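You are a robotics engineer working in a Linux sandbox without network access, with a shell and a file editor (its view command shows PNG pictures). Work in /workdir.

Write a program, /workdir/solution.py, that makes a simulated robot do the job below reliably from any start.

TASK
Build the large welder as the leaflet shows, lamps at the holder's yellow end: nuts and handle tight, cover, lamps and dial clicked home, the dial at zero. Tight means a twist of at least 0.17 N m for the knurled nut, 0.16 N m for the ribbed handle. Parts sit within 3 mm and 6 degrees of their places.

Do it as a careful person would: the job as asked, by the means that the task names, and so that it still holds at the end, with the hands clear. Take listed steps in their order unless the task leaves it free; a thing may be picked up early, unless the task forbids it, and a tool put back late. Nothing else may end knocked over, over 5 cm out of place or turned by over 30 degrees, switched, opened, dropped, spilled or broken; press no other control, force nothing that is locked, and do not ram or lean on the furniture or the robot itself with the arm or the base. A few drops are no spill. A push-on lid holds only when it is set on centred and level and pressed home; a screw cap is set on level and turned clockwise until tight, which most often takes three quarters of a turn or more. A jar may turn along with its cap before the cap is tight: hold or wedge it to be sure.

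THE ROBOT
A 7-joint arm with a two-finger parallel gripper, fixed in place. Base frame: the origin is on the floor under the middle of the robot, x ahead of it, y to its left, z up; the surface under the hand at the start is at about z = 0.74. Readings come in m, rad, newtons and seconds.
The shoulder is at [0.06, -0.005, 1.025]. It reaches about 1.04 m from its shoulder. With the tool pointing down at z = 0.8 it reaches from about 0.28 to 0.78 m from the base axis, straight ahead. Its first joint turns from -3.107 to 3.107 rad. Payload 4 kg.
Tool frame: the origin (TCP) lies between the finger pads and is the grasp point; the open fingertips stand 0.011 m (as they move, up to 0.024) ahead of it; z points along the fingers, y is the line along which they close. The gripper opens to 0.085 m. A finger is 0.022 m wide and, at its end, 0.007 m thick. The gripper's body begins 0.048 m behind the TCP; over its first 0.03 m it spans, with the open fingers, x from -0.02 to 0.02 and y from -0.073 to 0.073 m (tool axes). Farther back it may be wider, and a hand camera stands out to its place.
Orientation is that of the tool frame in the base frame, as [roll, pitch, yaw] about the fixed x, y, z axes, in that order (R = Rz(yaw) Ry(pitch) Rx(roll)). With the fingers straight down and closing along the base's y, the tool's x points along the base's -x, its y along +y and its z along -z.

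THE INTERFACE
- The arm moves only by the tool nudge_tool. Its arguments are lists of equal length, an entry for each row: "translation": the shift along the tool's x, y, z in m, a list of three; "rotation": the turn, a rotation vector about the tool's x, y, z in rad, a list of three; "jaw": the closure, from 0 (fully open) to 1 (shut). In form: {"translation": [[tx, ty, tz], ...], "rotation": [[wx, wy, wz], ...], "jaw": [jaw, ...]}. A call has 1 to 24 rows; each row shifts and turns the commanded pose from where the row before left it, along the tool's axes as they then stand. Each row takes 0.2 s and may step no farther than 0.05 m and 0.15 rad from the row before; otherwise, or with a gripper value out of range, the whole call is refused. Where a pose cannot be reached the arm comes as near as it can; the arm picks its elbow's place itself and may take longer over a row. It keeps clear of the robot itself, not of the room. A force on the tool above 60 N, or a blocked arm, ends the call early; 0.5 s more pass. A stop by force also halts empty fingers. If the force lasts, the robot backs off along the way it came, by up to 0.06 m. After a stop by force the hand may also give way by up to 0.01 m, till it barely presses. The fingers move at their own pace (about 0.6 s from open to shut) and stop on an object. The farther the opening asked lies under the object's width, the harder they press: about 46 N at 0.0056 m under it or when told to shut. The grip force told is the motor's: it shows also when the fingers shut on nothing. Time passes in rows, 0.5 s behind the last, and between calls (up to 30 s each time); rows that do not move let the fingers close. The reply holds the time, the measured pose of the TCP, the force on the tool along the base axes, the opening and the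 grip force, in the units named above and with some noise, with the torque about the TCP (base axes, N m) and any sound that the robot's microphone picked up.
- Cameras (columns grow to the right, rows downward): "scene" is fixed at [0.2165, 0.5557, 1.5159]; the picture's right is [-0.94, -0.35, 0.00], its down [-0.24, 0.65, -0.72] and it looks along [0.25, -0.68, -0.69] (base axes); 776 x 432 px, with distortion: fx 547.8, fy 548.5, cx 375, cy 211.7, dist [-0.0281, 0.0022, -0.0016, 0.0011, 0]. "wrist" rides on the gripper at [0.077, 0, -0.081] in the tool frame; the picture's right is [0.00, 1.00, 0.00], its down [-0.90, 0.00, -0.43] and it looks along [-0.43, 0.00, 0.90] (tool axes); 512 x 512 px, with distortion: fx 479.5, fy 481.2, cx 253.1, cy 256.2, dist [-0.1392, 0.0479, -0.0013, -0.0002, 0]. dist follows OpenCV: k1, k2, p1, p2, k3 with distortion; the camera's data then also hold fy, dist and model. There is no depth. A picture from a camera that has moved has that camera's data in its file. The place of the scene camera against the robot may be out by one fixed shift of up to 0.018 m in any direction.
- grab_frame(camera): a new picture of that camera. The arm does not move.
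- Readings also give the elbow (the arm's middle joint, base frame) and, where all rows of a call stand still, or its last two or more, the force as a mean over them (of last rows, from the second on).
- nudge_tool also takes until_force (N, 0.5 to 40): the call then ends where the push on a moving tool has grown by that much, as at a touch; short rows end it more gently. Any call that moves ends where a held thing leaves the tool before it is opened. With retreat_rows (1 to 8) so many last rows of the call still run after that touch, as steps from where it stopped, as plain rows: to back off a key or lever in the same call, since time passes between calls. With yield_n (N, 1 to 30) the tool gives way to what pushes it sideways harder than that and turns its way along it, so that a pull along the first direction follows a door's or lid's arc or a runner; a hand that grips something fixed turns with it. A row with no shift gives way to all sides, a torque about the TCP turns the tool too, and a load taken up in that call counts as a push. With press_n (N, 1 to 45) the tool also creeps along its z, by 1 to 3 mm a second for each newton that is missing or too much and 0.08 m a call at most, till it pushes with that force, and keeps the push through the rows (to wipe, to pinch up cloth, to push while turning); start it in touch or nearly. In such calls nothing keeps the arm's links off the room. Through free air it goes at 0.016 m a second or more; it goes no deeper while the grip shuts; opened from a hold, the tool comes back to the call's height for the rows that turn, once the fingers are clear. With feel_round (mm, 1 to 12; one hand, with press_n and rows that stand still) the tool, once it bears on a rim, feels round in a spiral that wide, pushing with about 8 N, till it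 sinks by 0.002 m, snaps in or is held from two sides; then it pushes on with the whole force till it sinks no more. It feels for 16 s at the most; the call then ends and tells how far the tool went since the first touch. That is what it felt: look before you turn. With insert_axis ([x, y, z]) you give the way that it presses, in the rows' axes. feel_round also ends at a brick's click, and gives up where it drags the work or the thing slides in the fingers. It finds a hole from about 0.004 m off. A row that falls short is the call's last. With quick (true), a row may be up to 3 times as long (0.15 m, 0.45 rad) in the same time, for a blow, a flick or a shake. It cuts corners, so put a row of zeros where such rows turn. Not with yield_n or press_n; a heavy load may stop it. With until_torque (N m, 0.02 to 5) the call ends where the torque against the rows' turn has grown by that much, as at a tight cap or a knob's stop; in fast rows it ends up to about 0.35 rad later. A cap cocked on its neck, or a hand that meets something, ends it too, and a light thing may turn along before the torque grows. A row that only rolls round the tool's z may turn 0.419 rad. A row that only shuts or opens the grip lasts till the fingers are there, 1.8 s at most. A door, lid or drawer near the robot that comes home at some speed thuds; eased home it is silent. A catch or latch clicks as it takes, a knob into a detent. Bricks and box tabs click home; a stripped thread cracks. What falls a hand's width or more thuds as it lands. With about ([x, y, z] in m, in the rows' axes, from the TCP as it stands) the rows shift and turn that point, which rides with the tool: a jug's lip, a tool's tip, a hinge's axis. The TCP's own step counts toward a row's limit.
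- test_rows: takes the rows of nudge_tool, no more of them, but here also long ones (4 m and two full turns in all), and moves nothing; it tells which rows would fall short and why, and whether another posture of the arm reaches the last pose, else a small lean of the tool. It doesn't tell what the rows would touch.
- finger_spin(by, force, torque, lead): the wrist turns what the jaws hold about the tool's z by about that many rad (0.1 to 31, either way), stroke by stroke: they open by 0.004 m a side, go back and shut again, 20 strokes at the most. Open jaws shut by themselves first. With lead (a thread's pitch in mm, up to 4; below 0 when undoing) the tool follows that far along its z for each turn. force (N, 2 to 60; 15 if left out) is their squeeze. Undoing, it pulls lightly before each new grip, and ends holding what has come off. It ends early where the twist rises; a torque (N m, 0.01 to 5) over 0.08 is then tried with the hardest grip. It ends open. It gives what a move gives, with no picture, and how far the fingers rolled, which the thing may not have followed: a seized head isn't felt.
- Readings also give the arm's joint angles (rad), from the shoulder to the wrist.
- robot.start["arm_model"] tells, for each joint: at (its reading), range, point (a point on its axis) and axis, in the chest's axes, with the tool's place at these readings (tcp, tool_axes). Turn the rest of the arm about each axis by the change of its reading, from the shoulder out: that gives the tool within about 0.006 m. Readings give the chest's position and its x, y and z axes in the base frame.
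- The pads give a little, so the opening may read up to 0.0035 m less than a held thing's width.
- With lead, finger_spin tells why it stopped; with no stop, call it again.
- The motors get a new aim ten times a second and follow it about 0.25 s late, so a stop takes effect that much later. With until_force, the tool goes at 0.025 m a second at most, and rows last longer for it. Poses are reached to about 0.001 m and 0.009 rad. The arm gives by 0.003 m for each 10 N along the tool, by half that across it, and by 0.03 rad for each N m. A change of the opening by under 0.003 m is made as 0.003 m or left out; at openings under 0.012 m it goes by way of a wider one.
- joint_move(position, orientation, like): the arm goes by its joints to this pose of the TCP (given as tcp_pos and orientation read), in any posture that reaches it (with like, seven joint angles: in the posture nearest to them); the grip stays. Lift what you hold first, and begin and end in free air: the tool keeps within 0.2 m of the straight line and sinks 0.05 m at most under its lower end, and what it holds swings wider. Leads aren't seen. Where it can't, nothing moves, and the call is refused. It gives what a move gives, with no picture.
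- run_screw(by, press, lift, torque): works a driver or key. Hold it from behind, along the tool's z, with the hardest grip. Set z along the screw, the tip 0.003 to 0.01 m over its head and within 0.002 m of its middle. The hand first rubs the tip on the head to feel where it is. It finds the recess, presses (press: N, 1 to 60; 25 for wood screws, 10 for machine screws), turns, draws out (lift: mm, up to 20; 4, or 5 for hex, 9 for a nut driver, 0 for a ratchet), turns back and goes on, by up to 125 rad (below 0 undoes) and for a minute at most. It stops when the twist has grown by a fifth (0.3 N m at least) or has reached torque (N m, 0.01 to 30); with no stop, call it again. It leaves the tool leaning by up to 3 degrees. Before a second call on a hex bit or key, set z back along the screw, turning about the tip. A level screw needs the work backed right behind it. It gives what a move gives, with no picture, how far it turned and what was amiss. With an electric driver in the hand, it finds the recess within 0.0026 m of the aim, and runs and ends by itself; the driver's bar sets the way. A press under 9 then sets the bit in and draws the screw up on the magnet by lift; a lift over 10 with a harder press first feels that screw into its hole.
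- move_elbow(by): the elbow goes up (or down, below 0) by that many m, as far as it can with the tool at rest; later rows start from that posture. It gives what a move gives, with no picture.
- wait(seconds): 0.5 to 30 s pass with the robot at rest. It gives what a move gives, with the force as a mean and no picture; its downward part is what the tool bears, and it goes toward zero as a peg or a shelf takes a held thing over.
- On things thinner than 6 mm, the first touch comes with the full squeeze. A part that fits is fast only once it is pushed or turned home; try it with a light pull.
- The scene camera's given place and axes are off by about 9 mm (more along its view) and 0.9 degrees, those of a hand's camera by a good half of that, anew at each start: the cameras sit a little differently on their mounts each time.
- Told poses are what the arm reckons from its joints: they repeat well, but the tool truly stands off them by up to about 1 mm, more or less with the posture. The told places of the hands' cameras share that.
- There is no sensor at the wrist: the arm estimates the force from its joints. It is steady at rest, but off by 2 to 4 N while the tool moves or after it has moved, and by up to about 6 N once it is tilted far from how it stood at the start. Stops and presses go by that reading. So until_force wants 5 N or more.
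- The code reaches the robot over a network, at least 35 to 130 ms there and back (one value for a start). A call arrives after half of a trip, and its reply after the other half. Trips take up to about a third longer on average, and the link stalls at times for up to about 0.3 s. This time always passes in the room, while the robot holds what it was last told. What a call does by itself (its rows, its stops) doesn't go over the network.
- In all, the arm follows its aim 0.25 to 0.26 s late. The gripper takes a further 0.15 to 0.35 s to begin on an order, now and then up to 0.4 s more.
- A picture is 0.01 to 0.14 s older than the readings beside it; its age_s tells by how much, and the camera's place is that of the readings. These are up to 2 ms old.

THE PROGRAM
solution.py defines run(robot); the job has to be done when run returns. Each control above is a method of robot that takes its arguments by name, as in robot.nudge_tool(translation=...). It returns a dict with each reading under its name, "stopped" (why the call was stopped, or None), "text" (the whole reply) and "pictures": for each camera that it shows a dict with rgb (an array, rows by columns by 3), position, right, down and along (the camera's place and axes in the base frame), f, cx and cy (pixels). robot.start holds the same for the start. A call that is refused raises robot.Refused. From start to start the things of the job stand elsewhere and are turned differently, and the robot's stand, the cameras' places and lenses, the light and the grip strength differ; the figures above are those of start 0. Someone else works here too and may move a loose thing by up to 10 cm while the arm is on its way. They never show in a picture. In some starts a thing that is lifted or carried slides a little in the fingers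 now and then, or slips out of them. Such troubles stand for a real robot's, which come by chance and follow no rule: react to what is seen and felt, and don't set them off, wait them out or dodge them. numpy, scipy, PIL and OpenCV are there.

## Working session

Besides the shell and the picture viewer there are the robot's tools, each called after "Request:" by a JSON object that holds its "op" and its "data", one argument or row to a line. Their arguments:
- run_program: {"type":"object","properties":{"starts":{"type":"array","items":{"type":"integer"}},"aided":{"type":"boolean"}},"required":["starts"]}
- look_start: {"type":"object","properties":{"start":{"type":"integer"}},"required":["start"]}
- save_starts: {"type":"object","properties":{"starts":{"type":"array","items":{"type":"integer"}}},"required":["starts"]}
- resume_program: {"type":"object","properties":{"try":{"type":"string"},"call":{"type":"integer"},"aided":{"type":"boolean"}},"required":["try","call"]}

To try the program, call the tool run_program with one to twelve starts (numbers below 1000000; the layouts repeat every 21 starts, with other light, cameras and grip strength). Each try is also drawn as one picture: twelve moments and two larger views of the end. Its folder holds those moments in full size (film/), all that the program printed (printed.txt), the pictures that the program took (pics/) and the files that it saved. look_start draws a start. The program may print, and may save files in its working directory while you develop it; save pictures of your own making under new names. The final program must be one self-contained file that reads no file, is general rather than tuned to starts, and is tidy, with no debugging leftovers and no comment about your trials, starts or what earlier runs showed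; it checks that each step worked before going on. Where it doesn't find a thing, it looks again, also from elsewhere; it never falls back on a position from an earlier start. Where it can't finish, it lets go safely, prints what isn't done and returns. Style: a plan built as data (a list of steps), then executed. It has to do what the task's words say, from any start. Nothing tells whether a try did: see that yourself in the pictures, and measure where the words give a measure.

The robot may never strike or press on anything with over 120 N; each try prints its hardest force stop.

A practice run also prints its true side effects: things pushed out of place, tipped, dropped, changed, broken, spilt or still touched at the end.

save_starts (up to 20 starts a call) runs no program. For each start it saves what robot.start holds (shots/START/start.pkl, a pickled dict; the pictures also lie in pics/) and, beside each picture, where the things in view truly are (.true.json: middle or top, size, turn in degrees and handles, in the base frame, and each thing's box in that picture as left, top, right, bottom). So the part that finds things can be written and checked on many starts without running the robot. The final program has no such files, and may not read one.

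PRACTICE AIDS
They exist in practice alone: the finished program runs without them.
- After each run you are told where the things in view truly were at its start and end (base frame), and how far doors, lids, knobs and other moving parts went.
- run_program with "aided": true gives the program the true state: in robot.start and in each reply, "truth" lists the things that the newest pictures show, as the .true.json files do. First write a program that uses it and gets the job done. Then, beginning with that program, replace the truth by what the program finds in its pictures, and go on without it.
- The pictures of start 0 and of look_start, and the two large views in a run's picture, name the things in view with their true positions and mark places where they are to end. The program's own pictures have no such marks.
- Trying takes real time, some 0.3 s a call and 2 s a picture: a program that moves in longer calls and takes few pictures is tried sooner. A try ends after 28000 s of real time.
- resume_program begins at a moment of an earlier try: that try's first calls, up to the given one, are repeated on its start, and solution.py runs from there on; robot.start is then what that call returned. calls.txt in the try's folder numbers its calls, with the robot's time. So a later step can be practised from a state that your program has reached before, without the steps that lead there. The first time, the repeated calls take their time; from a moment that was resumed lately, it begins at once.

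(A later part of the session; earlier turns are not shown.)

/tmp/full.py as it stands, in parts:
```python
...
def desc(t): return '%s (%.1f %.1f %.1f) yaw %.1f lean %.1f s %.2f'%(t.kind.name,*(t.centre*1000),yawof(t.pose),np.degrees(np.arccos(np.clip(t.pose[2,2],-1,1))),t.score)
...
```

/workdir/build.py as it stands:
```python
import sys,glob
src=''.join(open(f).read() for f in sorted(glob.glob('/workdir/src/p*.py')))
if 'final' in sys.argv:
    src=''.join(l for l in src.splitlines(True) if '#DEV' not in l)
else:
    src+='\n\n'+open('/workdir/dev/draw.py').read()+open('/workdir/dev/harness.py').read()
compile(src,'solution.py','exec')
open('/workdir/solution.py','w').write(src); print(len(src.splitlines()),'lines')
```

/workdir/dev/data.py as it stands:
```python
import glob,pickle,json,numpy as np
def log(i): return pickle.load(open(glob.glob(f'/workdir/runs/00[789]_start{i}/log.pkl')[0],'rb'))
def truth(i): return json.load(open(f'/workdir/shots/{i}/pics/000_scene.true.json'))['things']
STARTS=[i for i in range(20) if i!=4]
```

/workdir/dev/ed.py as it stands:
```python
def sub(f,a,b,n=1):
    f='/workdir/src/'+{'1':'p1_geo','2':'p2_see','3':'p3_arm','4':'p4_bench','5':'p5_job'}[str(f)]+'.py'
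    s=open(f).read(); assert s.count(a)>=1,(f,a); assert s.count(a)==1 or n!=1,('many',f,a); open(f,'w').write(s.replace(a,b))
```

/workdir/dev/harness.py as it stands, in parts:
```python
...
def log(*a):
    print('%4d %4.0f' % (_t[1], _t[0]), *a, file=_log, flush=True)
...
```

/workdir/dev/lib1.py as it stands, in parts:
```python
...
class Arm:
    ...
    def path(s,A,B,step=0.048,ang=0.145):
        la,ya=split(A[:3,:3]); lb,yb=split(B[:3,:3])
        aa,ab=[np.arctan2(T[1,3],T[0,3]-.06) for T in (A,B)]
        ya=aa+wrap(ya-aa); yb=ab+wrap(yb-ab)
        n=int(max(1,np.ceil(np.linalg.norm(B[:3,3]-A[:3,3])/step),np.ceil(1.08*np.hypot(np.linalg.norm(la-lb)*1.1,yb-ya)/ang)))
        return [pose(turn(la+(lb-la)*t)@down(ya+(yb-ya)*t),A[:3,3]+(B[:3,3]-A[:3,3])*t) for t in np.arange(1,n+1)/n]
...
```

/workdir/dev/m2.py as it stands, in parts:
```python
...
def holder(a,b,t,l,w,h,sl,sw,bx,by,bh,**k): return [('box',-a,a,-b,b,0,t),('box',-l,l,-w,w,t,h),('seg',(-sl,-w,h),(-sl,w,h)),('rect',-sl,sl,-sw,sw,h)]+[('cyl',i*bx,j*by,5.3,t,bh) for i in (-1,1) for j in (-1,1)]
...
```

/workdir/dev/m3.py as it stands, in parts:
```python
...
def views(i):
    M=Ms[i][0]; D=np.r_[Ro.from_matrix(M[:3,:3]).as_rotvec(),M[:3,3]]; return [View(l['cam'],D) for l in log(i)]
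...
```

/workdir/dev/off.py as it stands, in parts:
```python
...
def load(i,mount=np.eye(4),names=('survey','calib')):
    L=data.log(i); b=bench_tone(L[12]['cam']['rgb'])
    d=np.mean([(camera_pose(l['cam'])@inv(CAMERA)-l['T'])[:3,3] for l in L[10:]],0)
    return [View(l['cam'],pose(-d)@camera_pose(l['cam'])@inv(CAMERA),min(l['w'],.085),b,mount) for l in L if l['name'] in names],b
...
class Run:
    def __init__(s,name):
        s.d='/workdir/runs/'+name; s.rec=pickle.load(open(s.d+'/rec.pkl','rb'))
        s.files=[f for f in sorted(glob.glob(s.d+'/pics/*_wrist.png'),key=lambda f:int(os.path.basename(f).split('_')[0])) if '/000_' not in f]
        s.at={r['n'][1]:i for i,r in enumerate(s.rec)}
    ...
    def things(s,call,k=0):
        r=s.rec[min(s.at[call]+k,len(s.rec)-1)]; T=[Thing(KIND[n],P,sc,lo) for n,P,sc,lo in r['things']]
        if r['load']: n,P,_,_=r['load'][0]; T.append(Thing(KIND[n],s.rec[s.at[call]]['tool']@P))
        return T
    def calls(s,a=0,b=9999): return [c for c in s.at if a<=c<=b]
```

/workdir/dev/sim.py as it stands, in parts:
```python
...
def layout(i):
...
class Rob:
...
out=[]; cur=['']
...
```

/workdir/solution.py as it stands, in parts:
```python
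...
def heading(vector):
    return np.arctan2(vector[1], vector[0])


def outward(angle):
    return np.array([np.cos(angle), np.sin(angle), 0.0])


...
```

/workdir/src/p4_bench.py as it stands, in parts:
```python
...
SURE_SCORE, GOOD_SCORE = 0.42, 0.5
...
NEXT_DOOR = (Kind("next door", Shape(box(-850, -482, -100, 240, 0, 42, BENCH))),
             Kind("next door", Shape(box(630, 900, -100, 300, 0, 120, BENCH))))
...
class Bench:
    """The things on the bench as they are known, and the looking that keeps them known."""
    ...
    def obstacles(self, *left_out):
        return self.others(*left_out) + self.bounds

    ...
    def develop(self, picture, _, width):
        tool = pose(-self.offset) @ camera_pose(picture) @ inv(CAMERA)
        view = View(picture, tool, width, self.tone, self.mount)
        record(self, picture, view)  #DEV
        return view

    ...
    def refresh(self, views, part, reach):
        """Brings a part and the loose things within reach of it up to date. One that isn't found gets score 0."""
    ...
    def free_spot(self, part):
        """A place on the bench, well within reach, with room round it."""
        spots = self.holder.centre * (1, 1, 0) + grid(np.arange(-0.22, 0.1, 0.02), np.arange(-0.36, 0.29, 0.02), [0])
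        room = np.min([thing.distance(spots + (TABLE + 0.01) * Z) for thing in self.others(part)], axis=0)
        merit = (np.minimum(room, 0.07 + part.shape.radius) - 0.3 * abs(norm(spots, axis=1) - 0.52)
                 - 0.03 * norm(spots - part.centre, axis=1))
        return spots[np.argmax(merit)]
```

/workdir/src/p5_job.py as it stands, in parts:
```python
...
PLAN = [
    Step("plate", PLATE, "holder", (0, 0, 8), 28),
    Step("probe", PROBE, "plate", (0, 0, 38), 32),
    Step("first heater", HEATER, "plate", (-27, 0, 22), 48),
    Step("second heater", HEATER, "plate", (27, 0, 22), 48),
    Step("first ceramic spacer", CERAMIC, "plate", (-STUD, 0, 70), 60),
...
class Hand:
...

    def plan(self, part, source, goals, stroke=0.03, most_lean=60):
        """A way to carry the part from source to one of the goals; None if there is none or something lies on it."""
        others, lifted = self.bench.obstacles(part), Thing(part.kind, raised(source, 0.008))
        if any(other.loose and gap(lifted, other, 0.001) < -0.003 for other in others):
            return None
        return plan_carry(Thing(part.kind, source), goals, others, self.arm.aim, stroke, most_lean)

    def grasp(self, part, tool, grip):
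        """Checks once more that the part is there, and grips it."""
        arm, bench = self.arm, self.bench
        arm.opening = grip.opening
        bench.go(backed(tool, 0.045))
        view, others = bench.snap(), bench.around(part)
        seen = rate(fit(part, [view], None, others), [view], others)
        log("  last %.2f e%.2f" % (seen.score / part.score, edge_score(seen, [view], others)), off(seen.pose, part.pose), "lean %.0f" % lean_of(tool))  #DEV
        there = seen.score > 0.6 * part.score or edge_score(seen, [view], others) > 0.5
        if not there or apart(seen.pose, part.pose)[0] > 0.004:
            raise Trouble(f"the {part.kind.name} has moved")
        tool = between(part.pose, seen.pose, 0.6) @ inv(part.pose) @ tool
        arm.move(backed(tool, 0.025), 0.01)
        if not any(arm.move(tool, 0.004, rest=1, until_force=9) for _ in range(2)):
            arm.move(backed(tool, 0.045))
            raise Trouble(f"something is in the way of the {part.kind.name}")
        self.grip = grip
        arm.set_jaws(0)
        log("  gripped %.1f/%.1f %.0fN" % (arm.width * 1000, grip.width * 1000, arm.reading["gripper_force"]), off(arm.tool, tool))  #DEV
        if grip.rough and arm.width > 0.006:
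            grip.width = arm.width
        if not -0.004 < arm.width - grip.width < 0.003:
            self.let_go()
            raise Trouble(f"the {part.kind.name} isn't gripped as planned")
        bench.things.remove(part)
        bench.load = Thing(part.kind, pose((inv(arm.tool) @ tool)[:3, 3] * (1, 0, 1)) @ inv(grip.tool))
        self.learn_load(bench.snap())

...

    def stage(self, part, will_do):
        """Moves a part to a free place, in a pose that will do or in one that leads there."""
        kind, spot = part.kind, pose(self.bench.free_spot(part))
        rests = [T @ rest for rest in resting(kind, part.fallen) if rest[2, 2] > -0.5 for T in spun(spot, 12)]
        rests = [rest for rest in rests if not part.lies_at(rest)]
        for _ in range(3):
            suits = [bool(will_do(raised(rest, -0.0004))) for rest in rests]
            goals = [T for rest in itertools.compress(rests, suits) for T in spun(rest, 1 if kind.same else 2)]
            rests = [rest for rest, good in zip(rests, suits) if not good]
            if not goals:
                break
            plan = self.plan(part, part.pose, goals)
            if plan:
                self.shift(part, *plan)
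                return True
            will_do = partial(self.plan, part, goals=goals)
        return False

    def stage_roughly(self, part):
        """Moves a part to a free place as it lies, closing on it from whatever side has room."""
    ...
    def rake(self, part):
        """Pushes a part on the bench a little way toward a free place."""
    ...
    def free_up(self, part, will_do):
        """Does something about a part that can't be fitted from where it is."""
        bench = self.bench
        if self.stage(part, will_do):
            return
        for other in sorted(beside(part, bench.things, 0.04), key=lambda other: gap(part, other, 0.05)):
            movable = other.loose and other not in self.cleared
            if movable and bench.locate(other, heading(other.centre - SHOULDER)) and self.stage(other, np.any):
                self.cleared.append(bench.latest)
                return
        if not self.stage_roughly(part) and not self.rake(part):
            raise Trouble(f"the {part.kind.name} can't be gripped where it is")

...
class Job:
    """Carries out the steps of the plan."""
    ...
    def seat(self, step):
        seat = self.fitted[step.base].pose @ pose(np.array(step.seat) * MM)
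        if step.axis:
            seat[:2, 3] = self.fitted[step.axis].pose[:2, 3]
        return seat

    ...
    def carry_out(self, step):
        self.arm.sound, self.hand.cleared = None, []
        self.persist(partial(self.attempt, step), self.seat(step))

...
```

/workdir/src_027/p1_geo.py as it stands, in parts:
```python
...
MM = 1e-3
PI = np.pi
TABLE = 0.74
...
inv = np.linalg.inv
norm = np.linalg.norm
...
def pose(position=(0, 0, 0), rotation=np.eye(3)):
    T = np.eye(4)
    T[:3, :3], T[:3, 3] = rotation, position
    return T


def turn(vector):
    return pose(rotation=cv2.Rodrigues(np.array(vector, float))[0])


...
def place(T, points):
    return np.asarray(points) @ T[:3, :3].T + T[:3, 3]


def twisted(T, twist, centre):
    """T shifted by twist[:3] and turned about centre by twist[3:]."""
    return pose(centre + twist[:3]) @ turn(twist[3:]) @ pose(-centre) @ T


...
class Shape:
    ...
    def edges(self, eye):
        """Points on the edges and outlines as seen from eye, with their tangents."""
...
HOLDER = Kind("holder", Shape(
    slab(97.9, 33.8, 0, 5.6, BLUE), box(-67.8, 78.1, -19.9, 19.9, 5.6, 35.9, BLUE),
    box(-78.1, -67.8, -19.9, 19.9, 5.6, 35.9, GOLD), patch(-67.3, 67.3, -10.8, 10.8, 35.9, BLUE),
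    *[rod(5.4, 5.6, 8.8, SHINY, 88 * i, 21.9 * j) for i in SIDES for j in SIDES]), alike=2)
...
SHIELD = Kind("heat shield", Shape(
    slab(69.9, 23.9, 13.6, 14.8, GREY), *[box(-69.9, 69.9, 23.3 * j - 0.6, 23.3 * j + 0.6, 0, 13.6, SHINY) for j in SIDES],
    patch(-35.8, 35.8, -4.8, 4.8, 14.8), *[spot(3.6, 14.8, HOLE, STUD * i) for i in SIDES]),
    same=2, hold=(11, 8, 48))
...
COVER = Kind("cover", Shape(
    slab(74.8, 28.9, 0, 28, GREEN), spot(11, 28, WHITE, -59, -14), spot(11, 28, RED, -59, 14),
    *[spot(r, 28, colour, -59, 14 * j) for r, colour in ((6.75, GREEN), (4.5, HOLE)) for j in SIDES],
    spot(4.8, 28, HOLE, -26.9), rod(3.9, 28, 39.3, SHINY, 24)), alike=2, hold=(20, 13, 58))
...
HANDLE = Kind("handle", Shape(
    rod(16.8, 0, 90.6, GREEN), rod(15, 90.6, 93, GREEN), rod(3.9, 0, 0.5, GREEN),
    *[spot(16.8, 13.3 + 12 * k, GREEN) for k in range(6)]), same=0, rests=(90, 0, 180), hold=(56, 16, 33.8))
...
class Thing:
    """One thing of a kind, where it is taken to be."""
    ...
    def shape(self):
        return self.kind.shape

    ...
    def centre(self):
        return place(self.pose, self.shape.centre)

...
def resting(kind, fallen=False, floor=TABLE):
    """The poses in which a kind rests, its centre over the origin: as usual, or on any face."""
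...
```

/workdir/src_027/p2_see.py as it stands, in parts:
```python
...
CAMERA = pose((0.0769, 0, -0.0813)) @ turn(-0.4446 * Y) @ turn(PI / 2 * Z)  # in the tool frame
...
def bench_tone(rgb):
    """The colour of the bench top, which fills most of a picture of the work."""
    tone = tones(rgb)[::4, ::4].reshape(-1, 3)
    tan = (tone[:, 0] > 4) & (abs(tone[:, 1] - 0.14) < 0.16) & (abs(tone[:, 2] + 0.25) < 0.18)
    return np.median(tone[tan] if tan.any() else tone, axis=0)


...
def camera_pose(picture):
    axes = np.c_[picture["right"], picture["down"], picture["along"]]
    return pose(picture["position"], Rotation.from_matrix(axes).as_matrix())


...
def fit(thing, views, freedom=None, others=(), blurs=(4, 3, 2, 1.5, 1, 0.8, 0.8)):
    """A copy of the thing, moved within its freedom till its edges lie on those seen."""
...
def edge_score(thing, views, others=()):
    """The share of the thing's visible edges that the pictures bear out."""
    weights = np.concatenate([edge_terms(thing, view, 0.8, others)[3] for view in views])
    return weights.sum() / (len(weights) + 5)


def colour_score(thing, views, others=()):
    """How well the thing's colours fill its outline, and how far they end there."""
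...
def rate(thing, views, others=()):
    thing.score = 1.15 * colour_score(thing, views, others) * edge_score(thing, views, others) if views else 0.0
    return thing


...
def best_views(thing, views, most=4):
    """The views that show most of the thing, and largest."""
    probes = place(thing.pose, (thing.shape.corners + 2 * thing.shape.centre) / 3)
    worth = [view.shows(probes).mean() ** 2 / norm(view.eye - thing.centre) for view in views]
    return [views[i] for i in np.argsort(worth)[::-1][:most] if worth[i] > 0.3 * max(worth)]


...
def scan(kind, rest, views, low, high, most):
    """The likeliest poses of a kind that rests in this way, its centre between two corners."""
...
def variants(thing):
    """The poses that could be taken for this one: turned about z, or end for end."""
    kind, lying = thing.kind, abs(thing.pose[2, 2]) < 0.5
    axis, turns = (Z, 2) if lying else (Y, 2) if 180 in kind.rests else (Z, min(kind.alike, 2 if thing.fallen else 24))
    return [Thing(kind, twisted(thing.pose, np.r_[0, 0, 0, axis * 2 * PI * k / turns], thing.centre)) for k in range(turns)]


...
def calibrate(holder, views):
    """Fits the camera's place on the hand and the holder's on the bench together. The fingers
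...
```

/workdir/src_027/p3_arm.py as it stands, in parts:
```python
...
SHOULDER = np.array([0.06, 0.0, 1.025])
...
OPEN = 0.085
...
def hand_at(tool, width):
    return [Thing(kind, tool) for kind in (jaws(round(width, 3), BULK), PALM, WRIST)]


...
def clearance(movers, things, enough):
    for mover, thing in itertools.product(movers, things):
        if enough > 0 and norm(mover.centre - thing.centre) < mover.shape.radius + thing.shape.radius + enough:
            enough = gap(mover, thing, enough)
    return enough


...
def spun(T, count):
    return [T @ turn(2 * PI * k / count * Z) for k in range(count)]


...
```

```bash
cd /workdir/dev; export OMP_NUM_THREADS=1 OPENBLAS_NUM_THREADS=1
python3 - <<'E'
from ed import sub
sub(2,'''    thing.score = 1.15 * colour_score(thing, views, others) * edge_score(thing, views, others) if views else 0.0
    return thing''','''    """Scores a pose by colours and edges. On its side or end the shield mirrors the bench, so its edges have to do."""
    least = 0.7 * (thing.kind is SHIELD and abs(thing.pose[2, 2]) < 0.5)
    thing.score = 1.15 * max(least, colour_score(thing, views, others)) * edge_score(thing, views, others) if views else 0.0
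    return thing''')
sub(4,'''        """A place on the bench, well within reach, with room round it."""''','''        """A place on the bench, well within reach, with room round it; for the handle, which rolls, far from the edge."""''')
sub(4,'''        merit = (np.minimum(room, 0.07 + part.shape.radius) - 0.3 * abs(norm(spots, axis=1) - 0.52)
                 - 0.03 * norm(spots - part.centre, axis=1))''','''        forward = np.maximum(0, self.holder.centre[0] - 0.06 - spots[:, 0]) * (part.kind is HANDLE)
        merit = (np.minimum(room, 0.07 + part.shape.radius) - 0.3 * abs(norm(spots, axis=1) - 0.52)
                 - 0.03 * norm(spots - part.centre, axis=1) - 0.4 * forward)''')
sub(5,'''    def grasp(self, part, tool, grip):''','''    def plan_askew(self, part, source, goals):
        """The same for a long part, with the pads set askew to it, so that it swings into line as they close."""
        pivot = place(source, part.kind.hold[0] * MM * Z)
        for angle in (0.3, -0.3, 0.55, -0.55):
            plan = self.plan(part, twisted(source, np.r_[0, 0, 0, angle * Z], pivot), goals, most_lean=60)
            if plan:
                tool, grip, _ = plan
                grip.opening = min(OPEN, grip.opening + 0.07 * abs(angle))
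                if clearance(hand_at(tool, grip.opening), self.bench.obstacles(), 0.002) > 0.001:
                    return plan
        return None

    def grasp(self, part, tool, grip):'''.replace(", most_lean=60",""))
sub(5,'''    def stage(self, part, will_do):''','''    def stage(self, part, will_do, askew=False):''')
sub(5,'''            plan = self.plan(part, part.pose, goals)
            if plan:
                self.shift''','''            plan = (self.plan_askew if askew else self.plan)(part, part.pose, goals)
            if plan:
                self.shift''')
sub(5,'''        if not self.stage_roughly(part) and not self.rake(part):''','''        far_out = part.shape.radius > 0.04 and norm((part.centre - SHOULDER)[:2]) > 0.7
        if not (far_out and self.stage(part, will_do, askew=True) or self.stage_roughly(part) or self.rake(part)):''')
E
cd ..; python3 build.py; cd dev
cat > t80.py <<'E'
import off as O
from off import *
O.log=lambda *a:print(*a)
d='/workdir/runs/027_start1054/pics/'
def shot(n):
    p=json.load(open(d+'%03d_wrist.json'%n)); p['rgb']=cv2.imread(d+'%03d_wrist.png'%n)[:,:,::-1].copy(); return p,camera_pose(p)@inv(CAMERA),.085 if n<60 else .07
ns=sorted(int(os.path.basename(f)[:3]) for f in glob.glob(d+'*_wrist.png')); ns=[n for n in ns if n>3][:22]; print(ns)
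class A: tool=np.eye(4)
O.record=lambda *a:None
b=Bench(A()); shots=[shot(n) for n in ns]; b.tone=bench_tone(shots[-2][0]['rgb']); views=[b.develop(*s) for s in shots]
mid=np.array([.55,-.24,.76]); g=scan(HOLDER,*resting(HOLDER),views[-4:],mid-.08,mid+.08,1)
h=max(variants(g[0]),key=lambda o:colour_score(o,views[-4:])); b.mount,b.holder=calibrate(h,best_views(h,views,9))
lift=(TABLE-b.holder.pose[2,3])*Z; b.offset=-lift; b.holder.pose=pose(lift)@b.holder.pose; b.things=[b.holder]
pickle.dump((b.tone,b.mount,b.offset,b.holder.pose),open('c1054.pkl','wb'))
for pair in ((328,330),(332,334)):
    vs=[b.develop(*shot(n)) for n in pair]; res=[]
    for rest in resting(SHIELD,True):
        if abs(rest[2,0])<.5: continue
        for T in spun(pose((.37,-.139,0)),36):
            t=fit(Thing(SHIELD,T@rest),vs); res.append((edge_score(t,vs),colour_score(t,vs),t))
    res.sort(key=lambda r:-r[0])
    for e,c,t in res[:4]+res[30:32]: print(pair,'e %.2f c %.2f'%(e,c),desc(t))
    t=res[0][2]; p=Thing(SHIELD,pose((.001,-.001,0))@t.pose,SURE_SCORE); b.things=[b.holder,p]; b.refresh(vs,p,.06); print('->',desc(p))
E
cat > t81.py <<'E'
import sim
from sim import *
for run,call,P in (('026_start62',665,None),):
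    r=Run(run); th=r.things(r.calls(call-6,call)[-1])
    for dx,dy,a in ((0,0,0),(0,-.02,0),(.02,-.03,.3)):
        ts=[Thing(t.kind,t.pose.copy(),.7,t.loose) for t in th]; out.clear(); t0=time.time()
        h=[t for t in ts if t.kind is HANDLE][0]; h.pose=pose((dx,dy,0))@twisted(h.pose,np.r_[0,0,0,0,0,a],h.centre)
        rb=Rob(); rb.pressing=False; job=rb.job=Job(rb); job.bench.things=ts; job.bench.holder=ts[0]; job.bench.bounds=[Thing(k,ts[0].pose,loose=False) for k in NEXT_DOOR]
        job.fitted={'holder':ts[0],'cover':[t for t in ts if t.kind is COVER][0]}; Job.inspect=lambda *a:True
        O.log=lambda *a:(str(a[0]).strip()[:4] in('STAG','RAKE','last','TROU')) and print('   ',*a)
        print(desc(h))
        try: job.carry_out(PLAN[-1]); print('ok %.0fs'%(time.time()-t0),flush=True)
        except Trouble as e: print('FAIL',e)
E
(timeout 100 python3 t80.py > t80.out 2>&1 &) ; timeout 100 python3 t81.py; cat t80.out
```

```text
2066 lines
handle (751.6 -657.1 756.2) yaw -174.9 lean 90.0 s 0.70
      STAGE handle (510.2 -20.2 786.5) yaw 0.0 lean 0.0 s 0.00 
      last 1.00 e0.70 [0.0 0.0 0.0 | 0 0 0] lean 60
      last 1.00 e0.70 [0.0 0.0 0.0 | 0 0 0] lean 0
ok 6s
handle (751.6 -677.1 756.2) yaw -174.9 lean 90.0 s 0.70
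      STAGE handle (510.2 -20.2 786.5) yaw 0.0 lean 0.0 s 0.00 
      last 1.00 e0.70 [0.0 0.0 0.0 | 0 0 0] lean 61
      last 1.00 e0.70 [0.0 0.0 0.0 | -0 -0 0] lean 0
ok 6s
handle (771.6 -687.1 756.2) yaw -157.7 lean 90.0 s 0.70
      RAKE handle (771.6 -687.1 756.2) yaw -157.7 lean 90.0 s 0.70 [41.04 56.71  0.  ] lean 63
      RAKE handle (808.5 -636.1 756.2) yaw -157.7 lean 90.0 s 0.70 [36.52 59.72  0.  ] lean 57
      STAGE handle (510.2 -20.2 786.5) yaw 0.0 lean 0.0 s 0.00 
      last 1.00 e0.70 [0.0 0.0 0.0 | -0 -0 0] lean 61
      last 1.00 e0.70 [0.0 0.0 0.0 | 0 -0 -0] lean 0
ok 23s
[5, 8, 10, 12, 15, 17, 19, 22, 24, 26, 29, 31, 33, 36, 38, 40, 43, 45, 48, 50, 53, 55]
(328, 330) e 0.59 c 0.35 heat shield (369.0 -138.2 809.7) yaw -89.8 lean 90.2 s 0.00
(328, 330) e 0.58 c 0.35 heat shield (369.1 -138.2 809.6) yaw -89.7 lean 90.2 s 0.00
(328, 330) e 0.45 c 0.24 heat shield (369.4 -138.0 809.7) yaw 91.0 lean 89.8 s 0.00
(328, 330) e 0.44 c 0.24 heat shield (369.4 -137.8 809.4) yaw 91.5 lean 89.7 s 0.00
(328, 330) e 0.17 c 0.20 heat shield (369.1 -139.8 808.7) yaw 19.2 lean 90.5 s 0.00
(328, 330) e 0.16 c 0.17 heat shield (368.5 -141.5 809.9) yaw 142.7 lean 89.5 s 0.00
  seen heat shield (369.0 -138.2 809.7) yaw -89.8 lean 90.2 s 0.47 [-1.0 1.0 -0.0 | -0 -0 -0] [47.11 36.36]
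-> heat shield (369.0 -138.2 810.0) yaw -89.8 lean 90.2 s 0.47
(332, 334) e 0.58 c 0.40 heat shield (369.6 -138.5 809.7) yaw -90.1 lean 90.0 s 0.00
(332, 334) e 0.58 c 0.40 heat shield (369.6 -138.5 809.7) yaw -90.1 lean 90.0 s 0.00
(332, 334) e 0.57 c 0.40 heat shield (369.7 -138.9 809.6) yaw -91.0 lean 89.6 s 0.00
(332, 334) e 0.51 c 0.28 heat shield (369.7 -138.2 809.1) yaw 91.2 lean 90.0 s 0.00
(332, 334) e 0.20 c 0.23 heat shield (367.5 -139.8 810.0) yaw -158.5 lean 88.8 s 0.00
(332, 334) e 0.18 c 0.17 heat shield (366.5 -141.9 808.1) yaw 155.5 lean 89.4 s 0.00
  seen heat shield (369.6 -138.5 809.9) yaw -90.1 lean 90.0 s 0.47 [-1.0 1.0 0.3 | 0 0 0] [46.47 40.88]
-> heat shield (369.6 -138.5 809.9) yaw -90.1 lean 90.0 s 0.47
```

```bash
cd /workdir/dev; export OMP_NUM_THREADS=1 OPENBLAS_NUM_THREADS=1
python3 - <<'E'
from ed import sub
sub(2,'least = 0.7 * (thing.kind is SHIELD','least = 0.75 * (thing.kind is SHIELD')
E
cd ..; python3 build.py; cd dev
cat > t82.py <<'E'
import sim
from sim import *
def setup(th,upto):
    rb=Rob(); rb.pressing=False; job=rb.job=Job(rb); job.bench.things=th; job.bench.holder=th[0]; job.bench.bounds=[Thing(k,th[0].pose,loose=False) for k in NEXT_DOOR]; job.fitted['holder']=th[0]
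    for st in PLAN[:upto]:
        p=[t for t in th if t.kind is st.kind and t.loose][0]; p.pose=job.seat(st); p.loose=False; job.fitted[st.name]=p
    return job
for i in range(int(sys.argv[1]),20,2):
    th=layout(i); job=setup(th,18); out.clear(); t0=time.time(); cur[0]='handle'; h=[t for t in th if t.kind is HANDLE][0]; d=desc(h)[7:-7]; sp=job.bench.free_spot(h)
    try: job.carry_out(PLAN[-1])
    except Trouble as e: out.append('FAIL %s'%e)
    print(i,d,(th[0].centre[:2]*1000).round(),(sp[:2]*1000).round(),'%.0fs'%(time.time()-t0),'; '.join(out),flush=True)
if sys.argv[1]=='0':
    th=layout(4); job=setup(th,6); out.clear(); cur[0]='shield'; s=[t for t in th if t.kind is SHIELD][0]
    s.pose=pose((.369,-.138,0))@turn(-PI/2*Z)@[r for r in resting(SHIELD,True) if abs(r[2,0])>.5][0]; print(desc(s))
    job.carry_out(PLAN[6]); print(out)
E
(timeout 150 python3 t82.py 1 > t82.out 2>&1 &) ; timeout 150 python3 t82.py 0; cat t82.out
```

```text
2066 lines
0 (709.3 -503.0 756.2) yaw -26.8 lean 90.0 [600. -90.] [540. 130.] 5s handle:stage; handle:stage
2 (589.8 -451.7 756.2) yaw 179.2 lean 90.0 [ 600. -139.] [540.  81.] 1s handle:stage
4 (671.9 -597.6 756.2) yaw 74.4 lean 90.0 [ 550. -240.] [510. -20.] 2s handle:stage
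6 (599.8 -537.8 756.2) yaw 56.0 lean 90.0 [ 550. -140.] [510. 100.] 1s handle:stage
8 (626.5 -580.8 756.2) yaw 155.5 lean 90.0 [ 550. -240.] [510. -20.] 1s handle:stage
10 (641.5 -528.2 756.2) yaw 111.4 lean 90.0 [ 549. -139.] [509. 101.] 2s handle:stage
12 (684.2 -577.2 756.2) yaw 9.4 lean 90.0 [ 600. -241.] [540. -21.] 6s handle:stage; handle:stage
14 (753.3 -570.2 756.2) yaw 127.8 lean 90.0 [ 550. -140.] [510. 100.] 2s handle:stage
16 (589.1 -701.9 756.2) yaw -136.1 lean 90.0 [ 550. -241.] [510. -21.] 6s handle:stage; handle:stage
18 (783.6 -488.5 786.5) yaw 0.0 lean 0.0 [ 601. -139.] [541.  81.] 1s handle:stage
heat shield (369.0 -138.0 809.9) yaw -90.0 lean 90.0 s 0.70
['shield:stage(heat)']
1 (677.8 -673.0 756.2) yaw 115.4 lean 90.0 [ 550. -241.] [510. -21.] 2s handle:stage
3 (686.3 -598.1 756.2) yaw 164.3 lean 90.0 [ 551. -190.] [511.  90.] 1s handle:stage
5 (639.9 -558.2 756.2) yaw 143.8 lean 90.0 [ 550. -190.] [510.  90.] 1s handle:stage
7 (661.6 -605.1 756.2) yaw -158.1 lean 90.0 [ 550. -240.] [510. -20.] 6s handle:stage; handle:stage
9 (604.5 -567.8 756.2) yaw -66.7 lean 90.0 [ 600. -140.] [540.  80.] 6s handle:stage; handle:stage
11 (603.8 -447.9 756.2) yaw 37.6 lean 90.0 [ 550. -190.] [510.  90.] 1s handle:stage
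13 (658.5 -389.2 756.2) yaw 35.9 lean 90.0 [550. -90.] [490. 170.] 5s handle:stage; handle:stage
15 (573.6 -559.4 756.2) yaw -26.5 lean 90.0 [ 549. -140.] [509. 100.] 4s handle:stage; handle:stage
```

```bash
cd /workdir/dev; export OMP_NUM_THREADS=1 OPENBLAS_NUM_THREADS=1
python3 - <<'E'
from ed import sub
sub(4,'''        forward = np.maximum(0, self.holder.centre[0] - 0.06 - spots[:, 0]) * (part.kind is HANDLE)
        merit = (np.minimum(room, 0.07 + part.shape.radius) - 0.3 * abs(norm(spots, axis=1) - 0.52)
                 - 0.03 * norm(spots - part.centre, axis=1) - 0.4 * forward)''','''        merit = (np.minimum(room, 0.07 + part.shape.radius) - 0.3 * abs(norm(spots, axis=1) - 0.52)
                 - 0.03 * norm(spots - part.centre, axis=1))
        if part.kind is HANDLE:
            across, forward = (spots - self.holder.centre).T[[1, 0]] * [[(self.holder.centre - part.centre)[1]], [-1]]
            merit -= 0.5 * np.maximum(0, forward - 0.05) + 0.1 * (across > 0)''')
sub(4,'''            across, forward = (spots - self.holder.centre).T[[1, 0]] * [[(self.holder.centre - part.centre)[1]], [-1]]
            merit -= 0.5 * np.maximum(0, forward - 0.05) + 0.1 * (across > 0)''','''            x, y, _ = (spots - self.holder.centre).T
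            merit -= 0.5 * np.maximum(0, -0.05 - x) + 0.1 * (y * (part.centre - self.holder.centre)[1] < 0)''')
sub(4,'''        """A place on the bench, well within reach, with room round it; for the handle, which rolls, far from the edge."""''','''        """A place on the bench, well within reach, with room round it. The handle rolls far
        if it falls, so it keeps away from the front edge and isn't carried over the work."""''')
E
cd ..; python3 build.py; cd dev
(timeout 150 python3 t82.py 1 > t82.out 2>&1; timeout 60 python3 t81.py >> t82.out 2>&1) & timeout 150 python3 t82.py 0; wait; cat t82.out
```

```text
2069 lines
0 (709.3 -503.0 756.2) yaw -26.8 lean 90.0 [600. -90.] [ 540. -310.] 4s handle:stage; handle:stage
2 (589.8 -451.7 756.2) yaw 179.2 lean 90.0 [ 600. -139.] [ 560. -359.] 1s handle:stage
4 (671.9 -597.6 756.2) yaw 74.4 lean 90.0 [ 550. -240.] [ 510. -460.] 1s handle:stage
6 (599.8 -537.8 756.2) yaw 56.0 lean 90.0 [ 550. -140.] [ 510. -360.] 1s handle:stage
8 (626.5 -580.8 756.2) yaw 155.5 lean 90.0 [ 550. -240.] [ 510. -460.] 1s handle:stage
10 (641.5 -528.2 756.2) yaw 111.4 lean 90.0 [ 549. -139.] [ 509. -359.] 1s handle:stage
12 (684.2 -577.2 756.2) yaw 9.4 lean 90.0 [ 600. -241.] [ 440. -281.] 5s handle:stage; handle:stage
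14 (753.3 -570.2 756.2) yaw 127.8 lean 90.0 [ 550. -140.] [ 510. -360.] 1s handle:stage
16 (589.1 -701.9 756.2) yaw -136.1 lean 90.0 [ 550. -241.] [ 510. -461.] 3s handle:stage; handle:stage
18 (783.6 -488.5 786.5) yaw 0.0 lean 0.0 [ 601. -139.] [ 561. -359.] 1s handle:stage
heat shield (369.0 -138.0 809.9) yaw -90.0 lean 90.0 s 0.70
['shield:stage(heat)']
1 (677.8 -673.0 756.2) yaw 115.4 lean 90.0 [ 550. -241.] [ 510. -461.] 1s handle:stage
3 (686.3 -598.1 756.2) yaw 164.3 lean 90.0 [ 551. -190.] [ 511. -410.] 1s handle:stage
5 (639.9 -558.2 756.2) yaw 143.8 lean 90.0 [ 550. -190.] [ 510. -410.] 1s handle:stage
7 (661.6 -605.1 756.2) yaw -158.1 lean 90.0 [ 550. -240.] [ 510. -460.] 3s handle:stage; handle:stage
9 (604.5 -567.8 756.2) yaw -66.7 lean 90.0 [ 600. -140.] [ 560. -360.] 3s handle:stage; handle:stage
11 (603.8 -447.9 756.2) yaw 37.6 lean 90.0 [ 550. -190.] [ 510. -410.] 1s handle:stage
13 (658.5 -389.2 756.2) yaw 35.9 lean 90.0 [550. -90.] [ 510. -310.] 5s handle:stage; handle:stage
15 (573.6 -559.4 756.2) yaw -26.5 lean 90.0 [ 549. -140.] [ 509. -360.] 4s handle:stage; handle:stage
17 (758.4 -574.6 756.2) yaw -16.8 lean 90.0 [ 600. -190.] [ 560. -410.] 3s handle:stage; handle:stage
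19 (684.2 -508.8 756.2) yaw -166.9 lean 90.0 [600. -90.] [ 540. -310.] 1s handle:stage
handle (751.6 -657.1 756.2) yaw -174.9 lean 90.0 s 0.70
      STAGE handle (510.2 -460.2 786.5) yaw 30.0 lean 0.0 s 0.00 
      last 1.00 e0.70 [0.0 0.0 0.0 | 0 0 0] lean 60
      last 1.00 e0.70 [0.0 0.0 0.0 | 0 0 0] lean 0
ok 3s
handle (751.6 -677.1 756.2) yaw -174.9 lean 90.0 s 0.70
      STAGE handle (510.2 -460.2 786.5) yaw 30.0 lean 0.0 s 0.00 
      last 1.00 e0.70 [0.0 0.0 0.0 | 0 0 0] lean 61
      last 1.00 e0.70 [0.0 0.0 0.0 | -0 0 0] lean 0
ok 3s
handle (771.6 -687.1 756.2) yaw -157.7 lean 90.0 s 0.70
      RAKE handle (771.6 -687.1 756.2) yaw -157.7 lean 90.0 s 0.70 [-49.52 -49.48   0.  ] lean 57
      RAKE handle (727.0 -731.7 756.2) yaw -157.7 lean 90.0 s 0.70 [-57.65 -39.71   0.  ] lean 57
      RAKE handle (675.1 -767.4 756.2) yaw -157.7 lean 90.0 s 0.70 [-63.86 -28.67   0.  ] lean 63
      RAKE handle (617.7 -793.2 756.2) yaw -157.7 lean 90.0 s 0.70 [-67.97 -16.73   0.  ] lean 63
      RAKE handle (556.5 -808.3 756.2) yaw -157.7 lean 90.0 s 0.70 [53.4  45.26  0.  ] lean 57
      RAKE handle (604.6 -767.5 756.2) yaw -157.7 lean 90.0 s 0.70 [45.21 53.44  0.  ] lean 49
      STAGE handle (510.2 -460.2 786.5) yaw 150.0 lean 0.0 s 0.00 
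      last 1.00 e0.70 [0.0 0.0 0.0 | -0 -0 0] lean 47
      last 1.00 e0.70 [0.0 0.0 0.0 | 0 0 -0] lean 0
ok 31s
```

```bash
cd /workdir/dev; export OMP_NUM_THREADS=1 OPENBLAS_NUM_THREADS=1
python3 - <<'E'
from ed import sub
sub(3,'''        shift = 0.07 * outward(heading(toward - part.centre) + aside)
''','''        shift = 0.07 * outward(heading(toward - part.centre) + aside)
        if abs(part.centre + shift - toward)[1] > max(0.15, abs(part.centre - toward)[1]):
            continue
''')
sub(3,'''    a place. Gives the tool's pose at its start and the stroke's shift; or None."""''','''    a place, never toward an end of the bench. Gives the tool's pose at its start and the stroke's shift; or None."""''')
E
cd ..; python3 build.py; cd dev; timeout 60 python3 t81.py | cut -c1-110; cd ..; python3 build.py final; python3 dev/lint.py; python3 -c "import solution; print(len(solution.PLAN))"; grep -c "DEV\|log(" solution.py; cp solution.py solution_028.py; cp -r src src_028; diff solution_027.py solution.py; ls dev/resume.txt dev/survey_only 2>&1
```

```text
2071 lines
handle (751.6 -657.1 756.2) yaw -174.9 lean 90.0 s 0.70
      STAGE handle (510.2 -460.2 786.5) yaw 30.0 lean 0.0 s 0.00 
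      last 1.00 e0.70 [0.0 0.0 0.0 | 0 0 0] lean 60
      last 1.00 e0.70 [0.0 0.0 0.0 | 0 0 0] lean 0
ok 3s
handle (751.6 -677.1 756.2) yaw -174.9 lean 90.0 s 0.70
      STAGE handle (510.2 -460.2 786.5) yaw 30.0 lean 0.0 s 0.00 
      last 1.00 e0.70 [0.0 0.0 0.0 | 0 0 0] lean 61
      last 1.00 e0.70 [0.0 0.0 0.0 | -0 0 0] lean 0
ok 3s
handle (771.6 -687.1 756.2) yaw -157.7 lean 90.0 s 0.70
      RAKE handle (771.6 -687.1 756.2) yaw -157.7 lean 90.0 s 0.70 [42.04 55.97  0.  ] lean 63
      RAKE handle (809.4 -636.8 756.2) yaw -157.7 lean 90.0 s 0.70 [31.22 62.65  0.  ] lean 63
      STAGE handle (510.2 -460.2 786.5) yaw 30.0 lean 0.0 s 0.00 
      last 1.00 e0.70 [0.0 0.0 0.0 | -0 -0 0] lean 61
      last 1.00 e0.70 [0.0 0.0 0.0 | 0 0 0] lean 0
ok 13s
1960 lines
unused def run
undefined set()
1937 50 print(f"Trying again: {trouble}.")
1956 88 print(f"Stopped: {trouble}. Not done: {', '.join(step.name for step in left)}.")
1960 56 print(f"The hand stays where it is: {trouble}.")
19
2
583c583,585
<     thing.score = 1.15 * colour_score(thing, views, others) * edge_score(thing, views, others) if views else 0.0
---
>     """Scores a pose by colours and edges. On its side or end the shield mirrors the bench, so its edges have to do."""
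>     least = 0.75 * (thing.kind is SHIELD and abs(thing.pose[2, 2]) < 0.5)
>     thing.score = 1.15 * max(least, colour_score(thing, views, others)) * edge_score(thing, views, others) if views else 0.0
1176c1178
<     a place. Gives the tool's pose at its start and the stroke's shift; or None."""
---
>     a place, never toward an end of the bench. Gives the tool's pose at its start and the stroke's shift; or None."""
1182a1185,1186
>         if abs(part.centre + shift - toward)[1] > max(0.15, abs(part.centre - toward)[1]):
>             continue
1448c1452,1453
<         """A place on the bench, well within reach, with room round it."""
---
>         """A place on the bench, well within reach, with room round it. The handle rolls far
>         if it falls, so it keeps away from the front edge and isn't carried over the work."""
1452a1458,1460
>         if part.kind is HANDLE:
>             x, y, _ = (spots - self.holder.centre).T
>             merit -= 0.5 * np.maximum(0, -0.05 - x) + 0.1 * (y * (part.centre - self.holder.centre)[1] < 0)
1515a1524,1535
>     def plan_askew(self, part, source, goals):
>         """The same for a long part, with the pads set askew to it, so that it swings into line as they close."""
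>         pivot = place(source, part.kind.hold[0] * MM * Z)
>         for angle in (0.3, -0.3, 0.55, -0.55):
>             plan = self.plan(part, twisted(source, np.r_[0, 0, 0, angle * Z], pivot), goals)
>             if plan:
>                 tool, grip, _ = plan
>                 grip.opening = min(OPEN, grip.opening + 0.07 * abs(angle))
>                 if clearance(hand_at(tool, grip.opening), self.bench.obstacles(), 0.002) > 0.001:
>                     return plan
>         return None
> 
1629c1649
<     def stage(self, part, will_do):
---
>     def stage(self, part, will_do, askew=False):
1640c1660
<             plan = self.plan(part, part.pose, goals)
---
>             plan = (self.plan_askew if askew else self.plan)(part, part.pose, goals)
1690c1710,1711
<         if not self.stage_roughly(part) and not self.rake(part):
---
>         far_out = part.shape.radius > 0.04 and norm((part.centre - SHOULDER)[:2]) > 0.7
>         if not (far_out and self.stage(part, will_do, askew=True) or self.stage_roughly(part) or self.rake(part)):
ls: cannot access 'dev/resume.txt': No such file or directory
ls: cannot access 'dev/survey_only': No such file or directory
```

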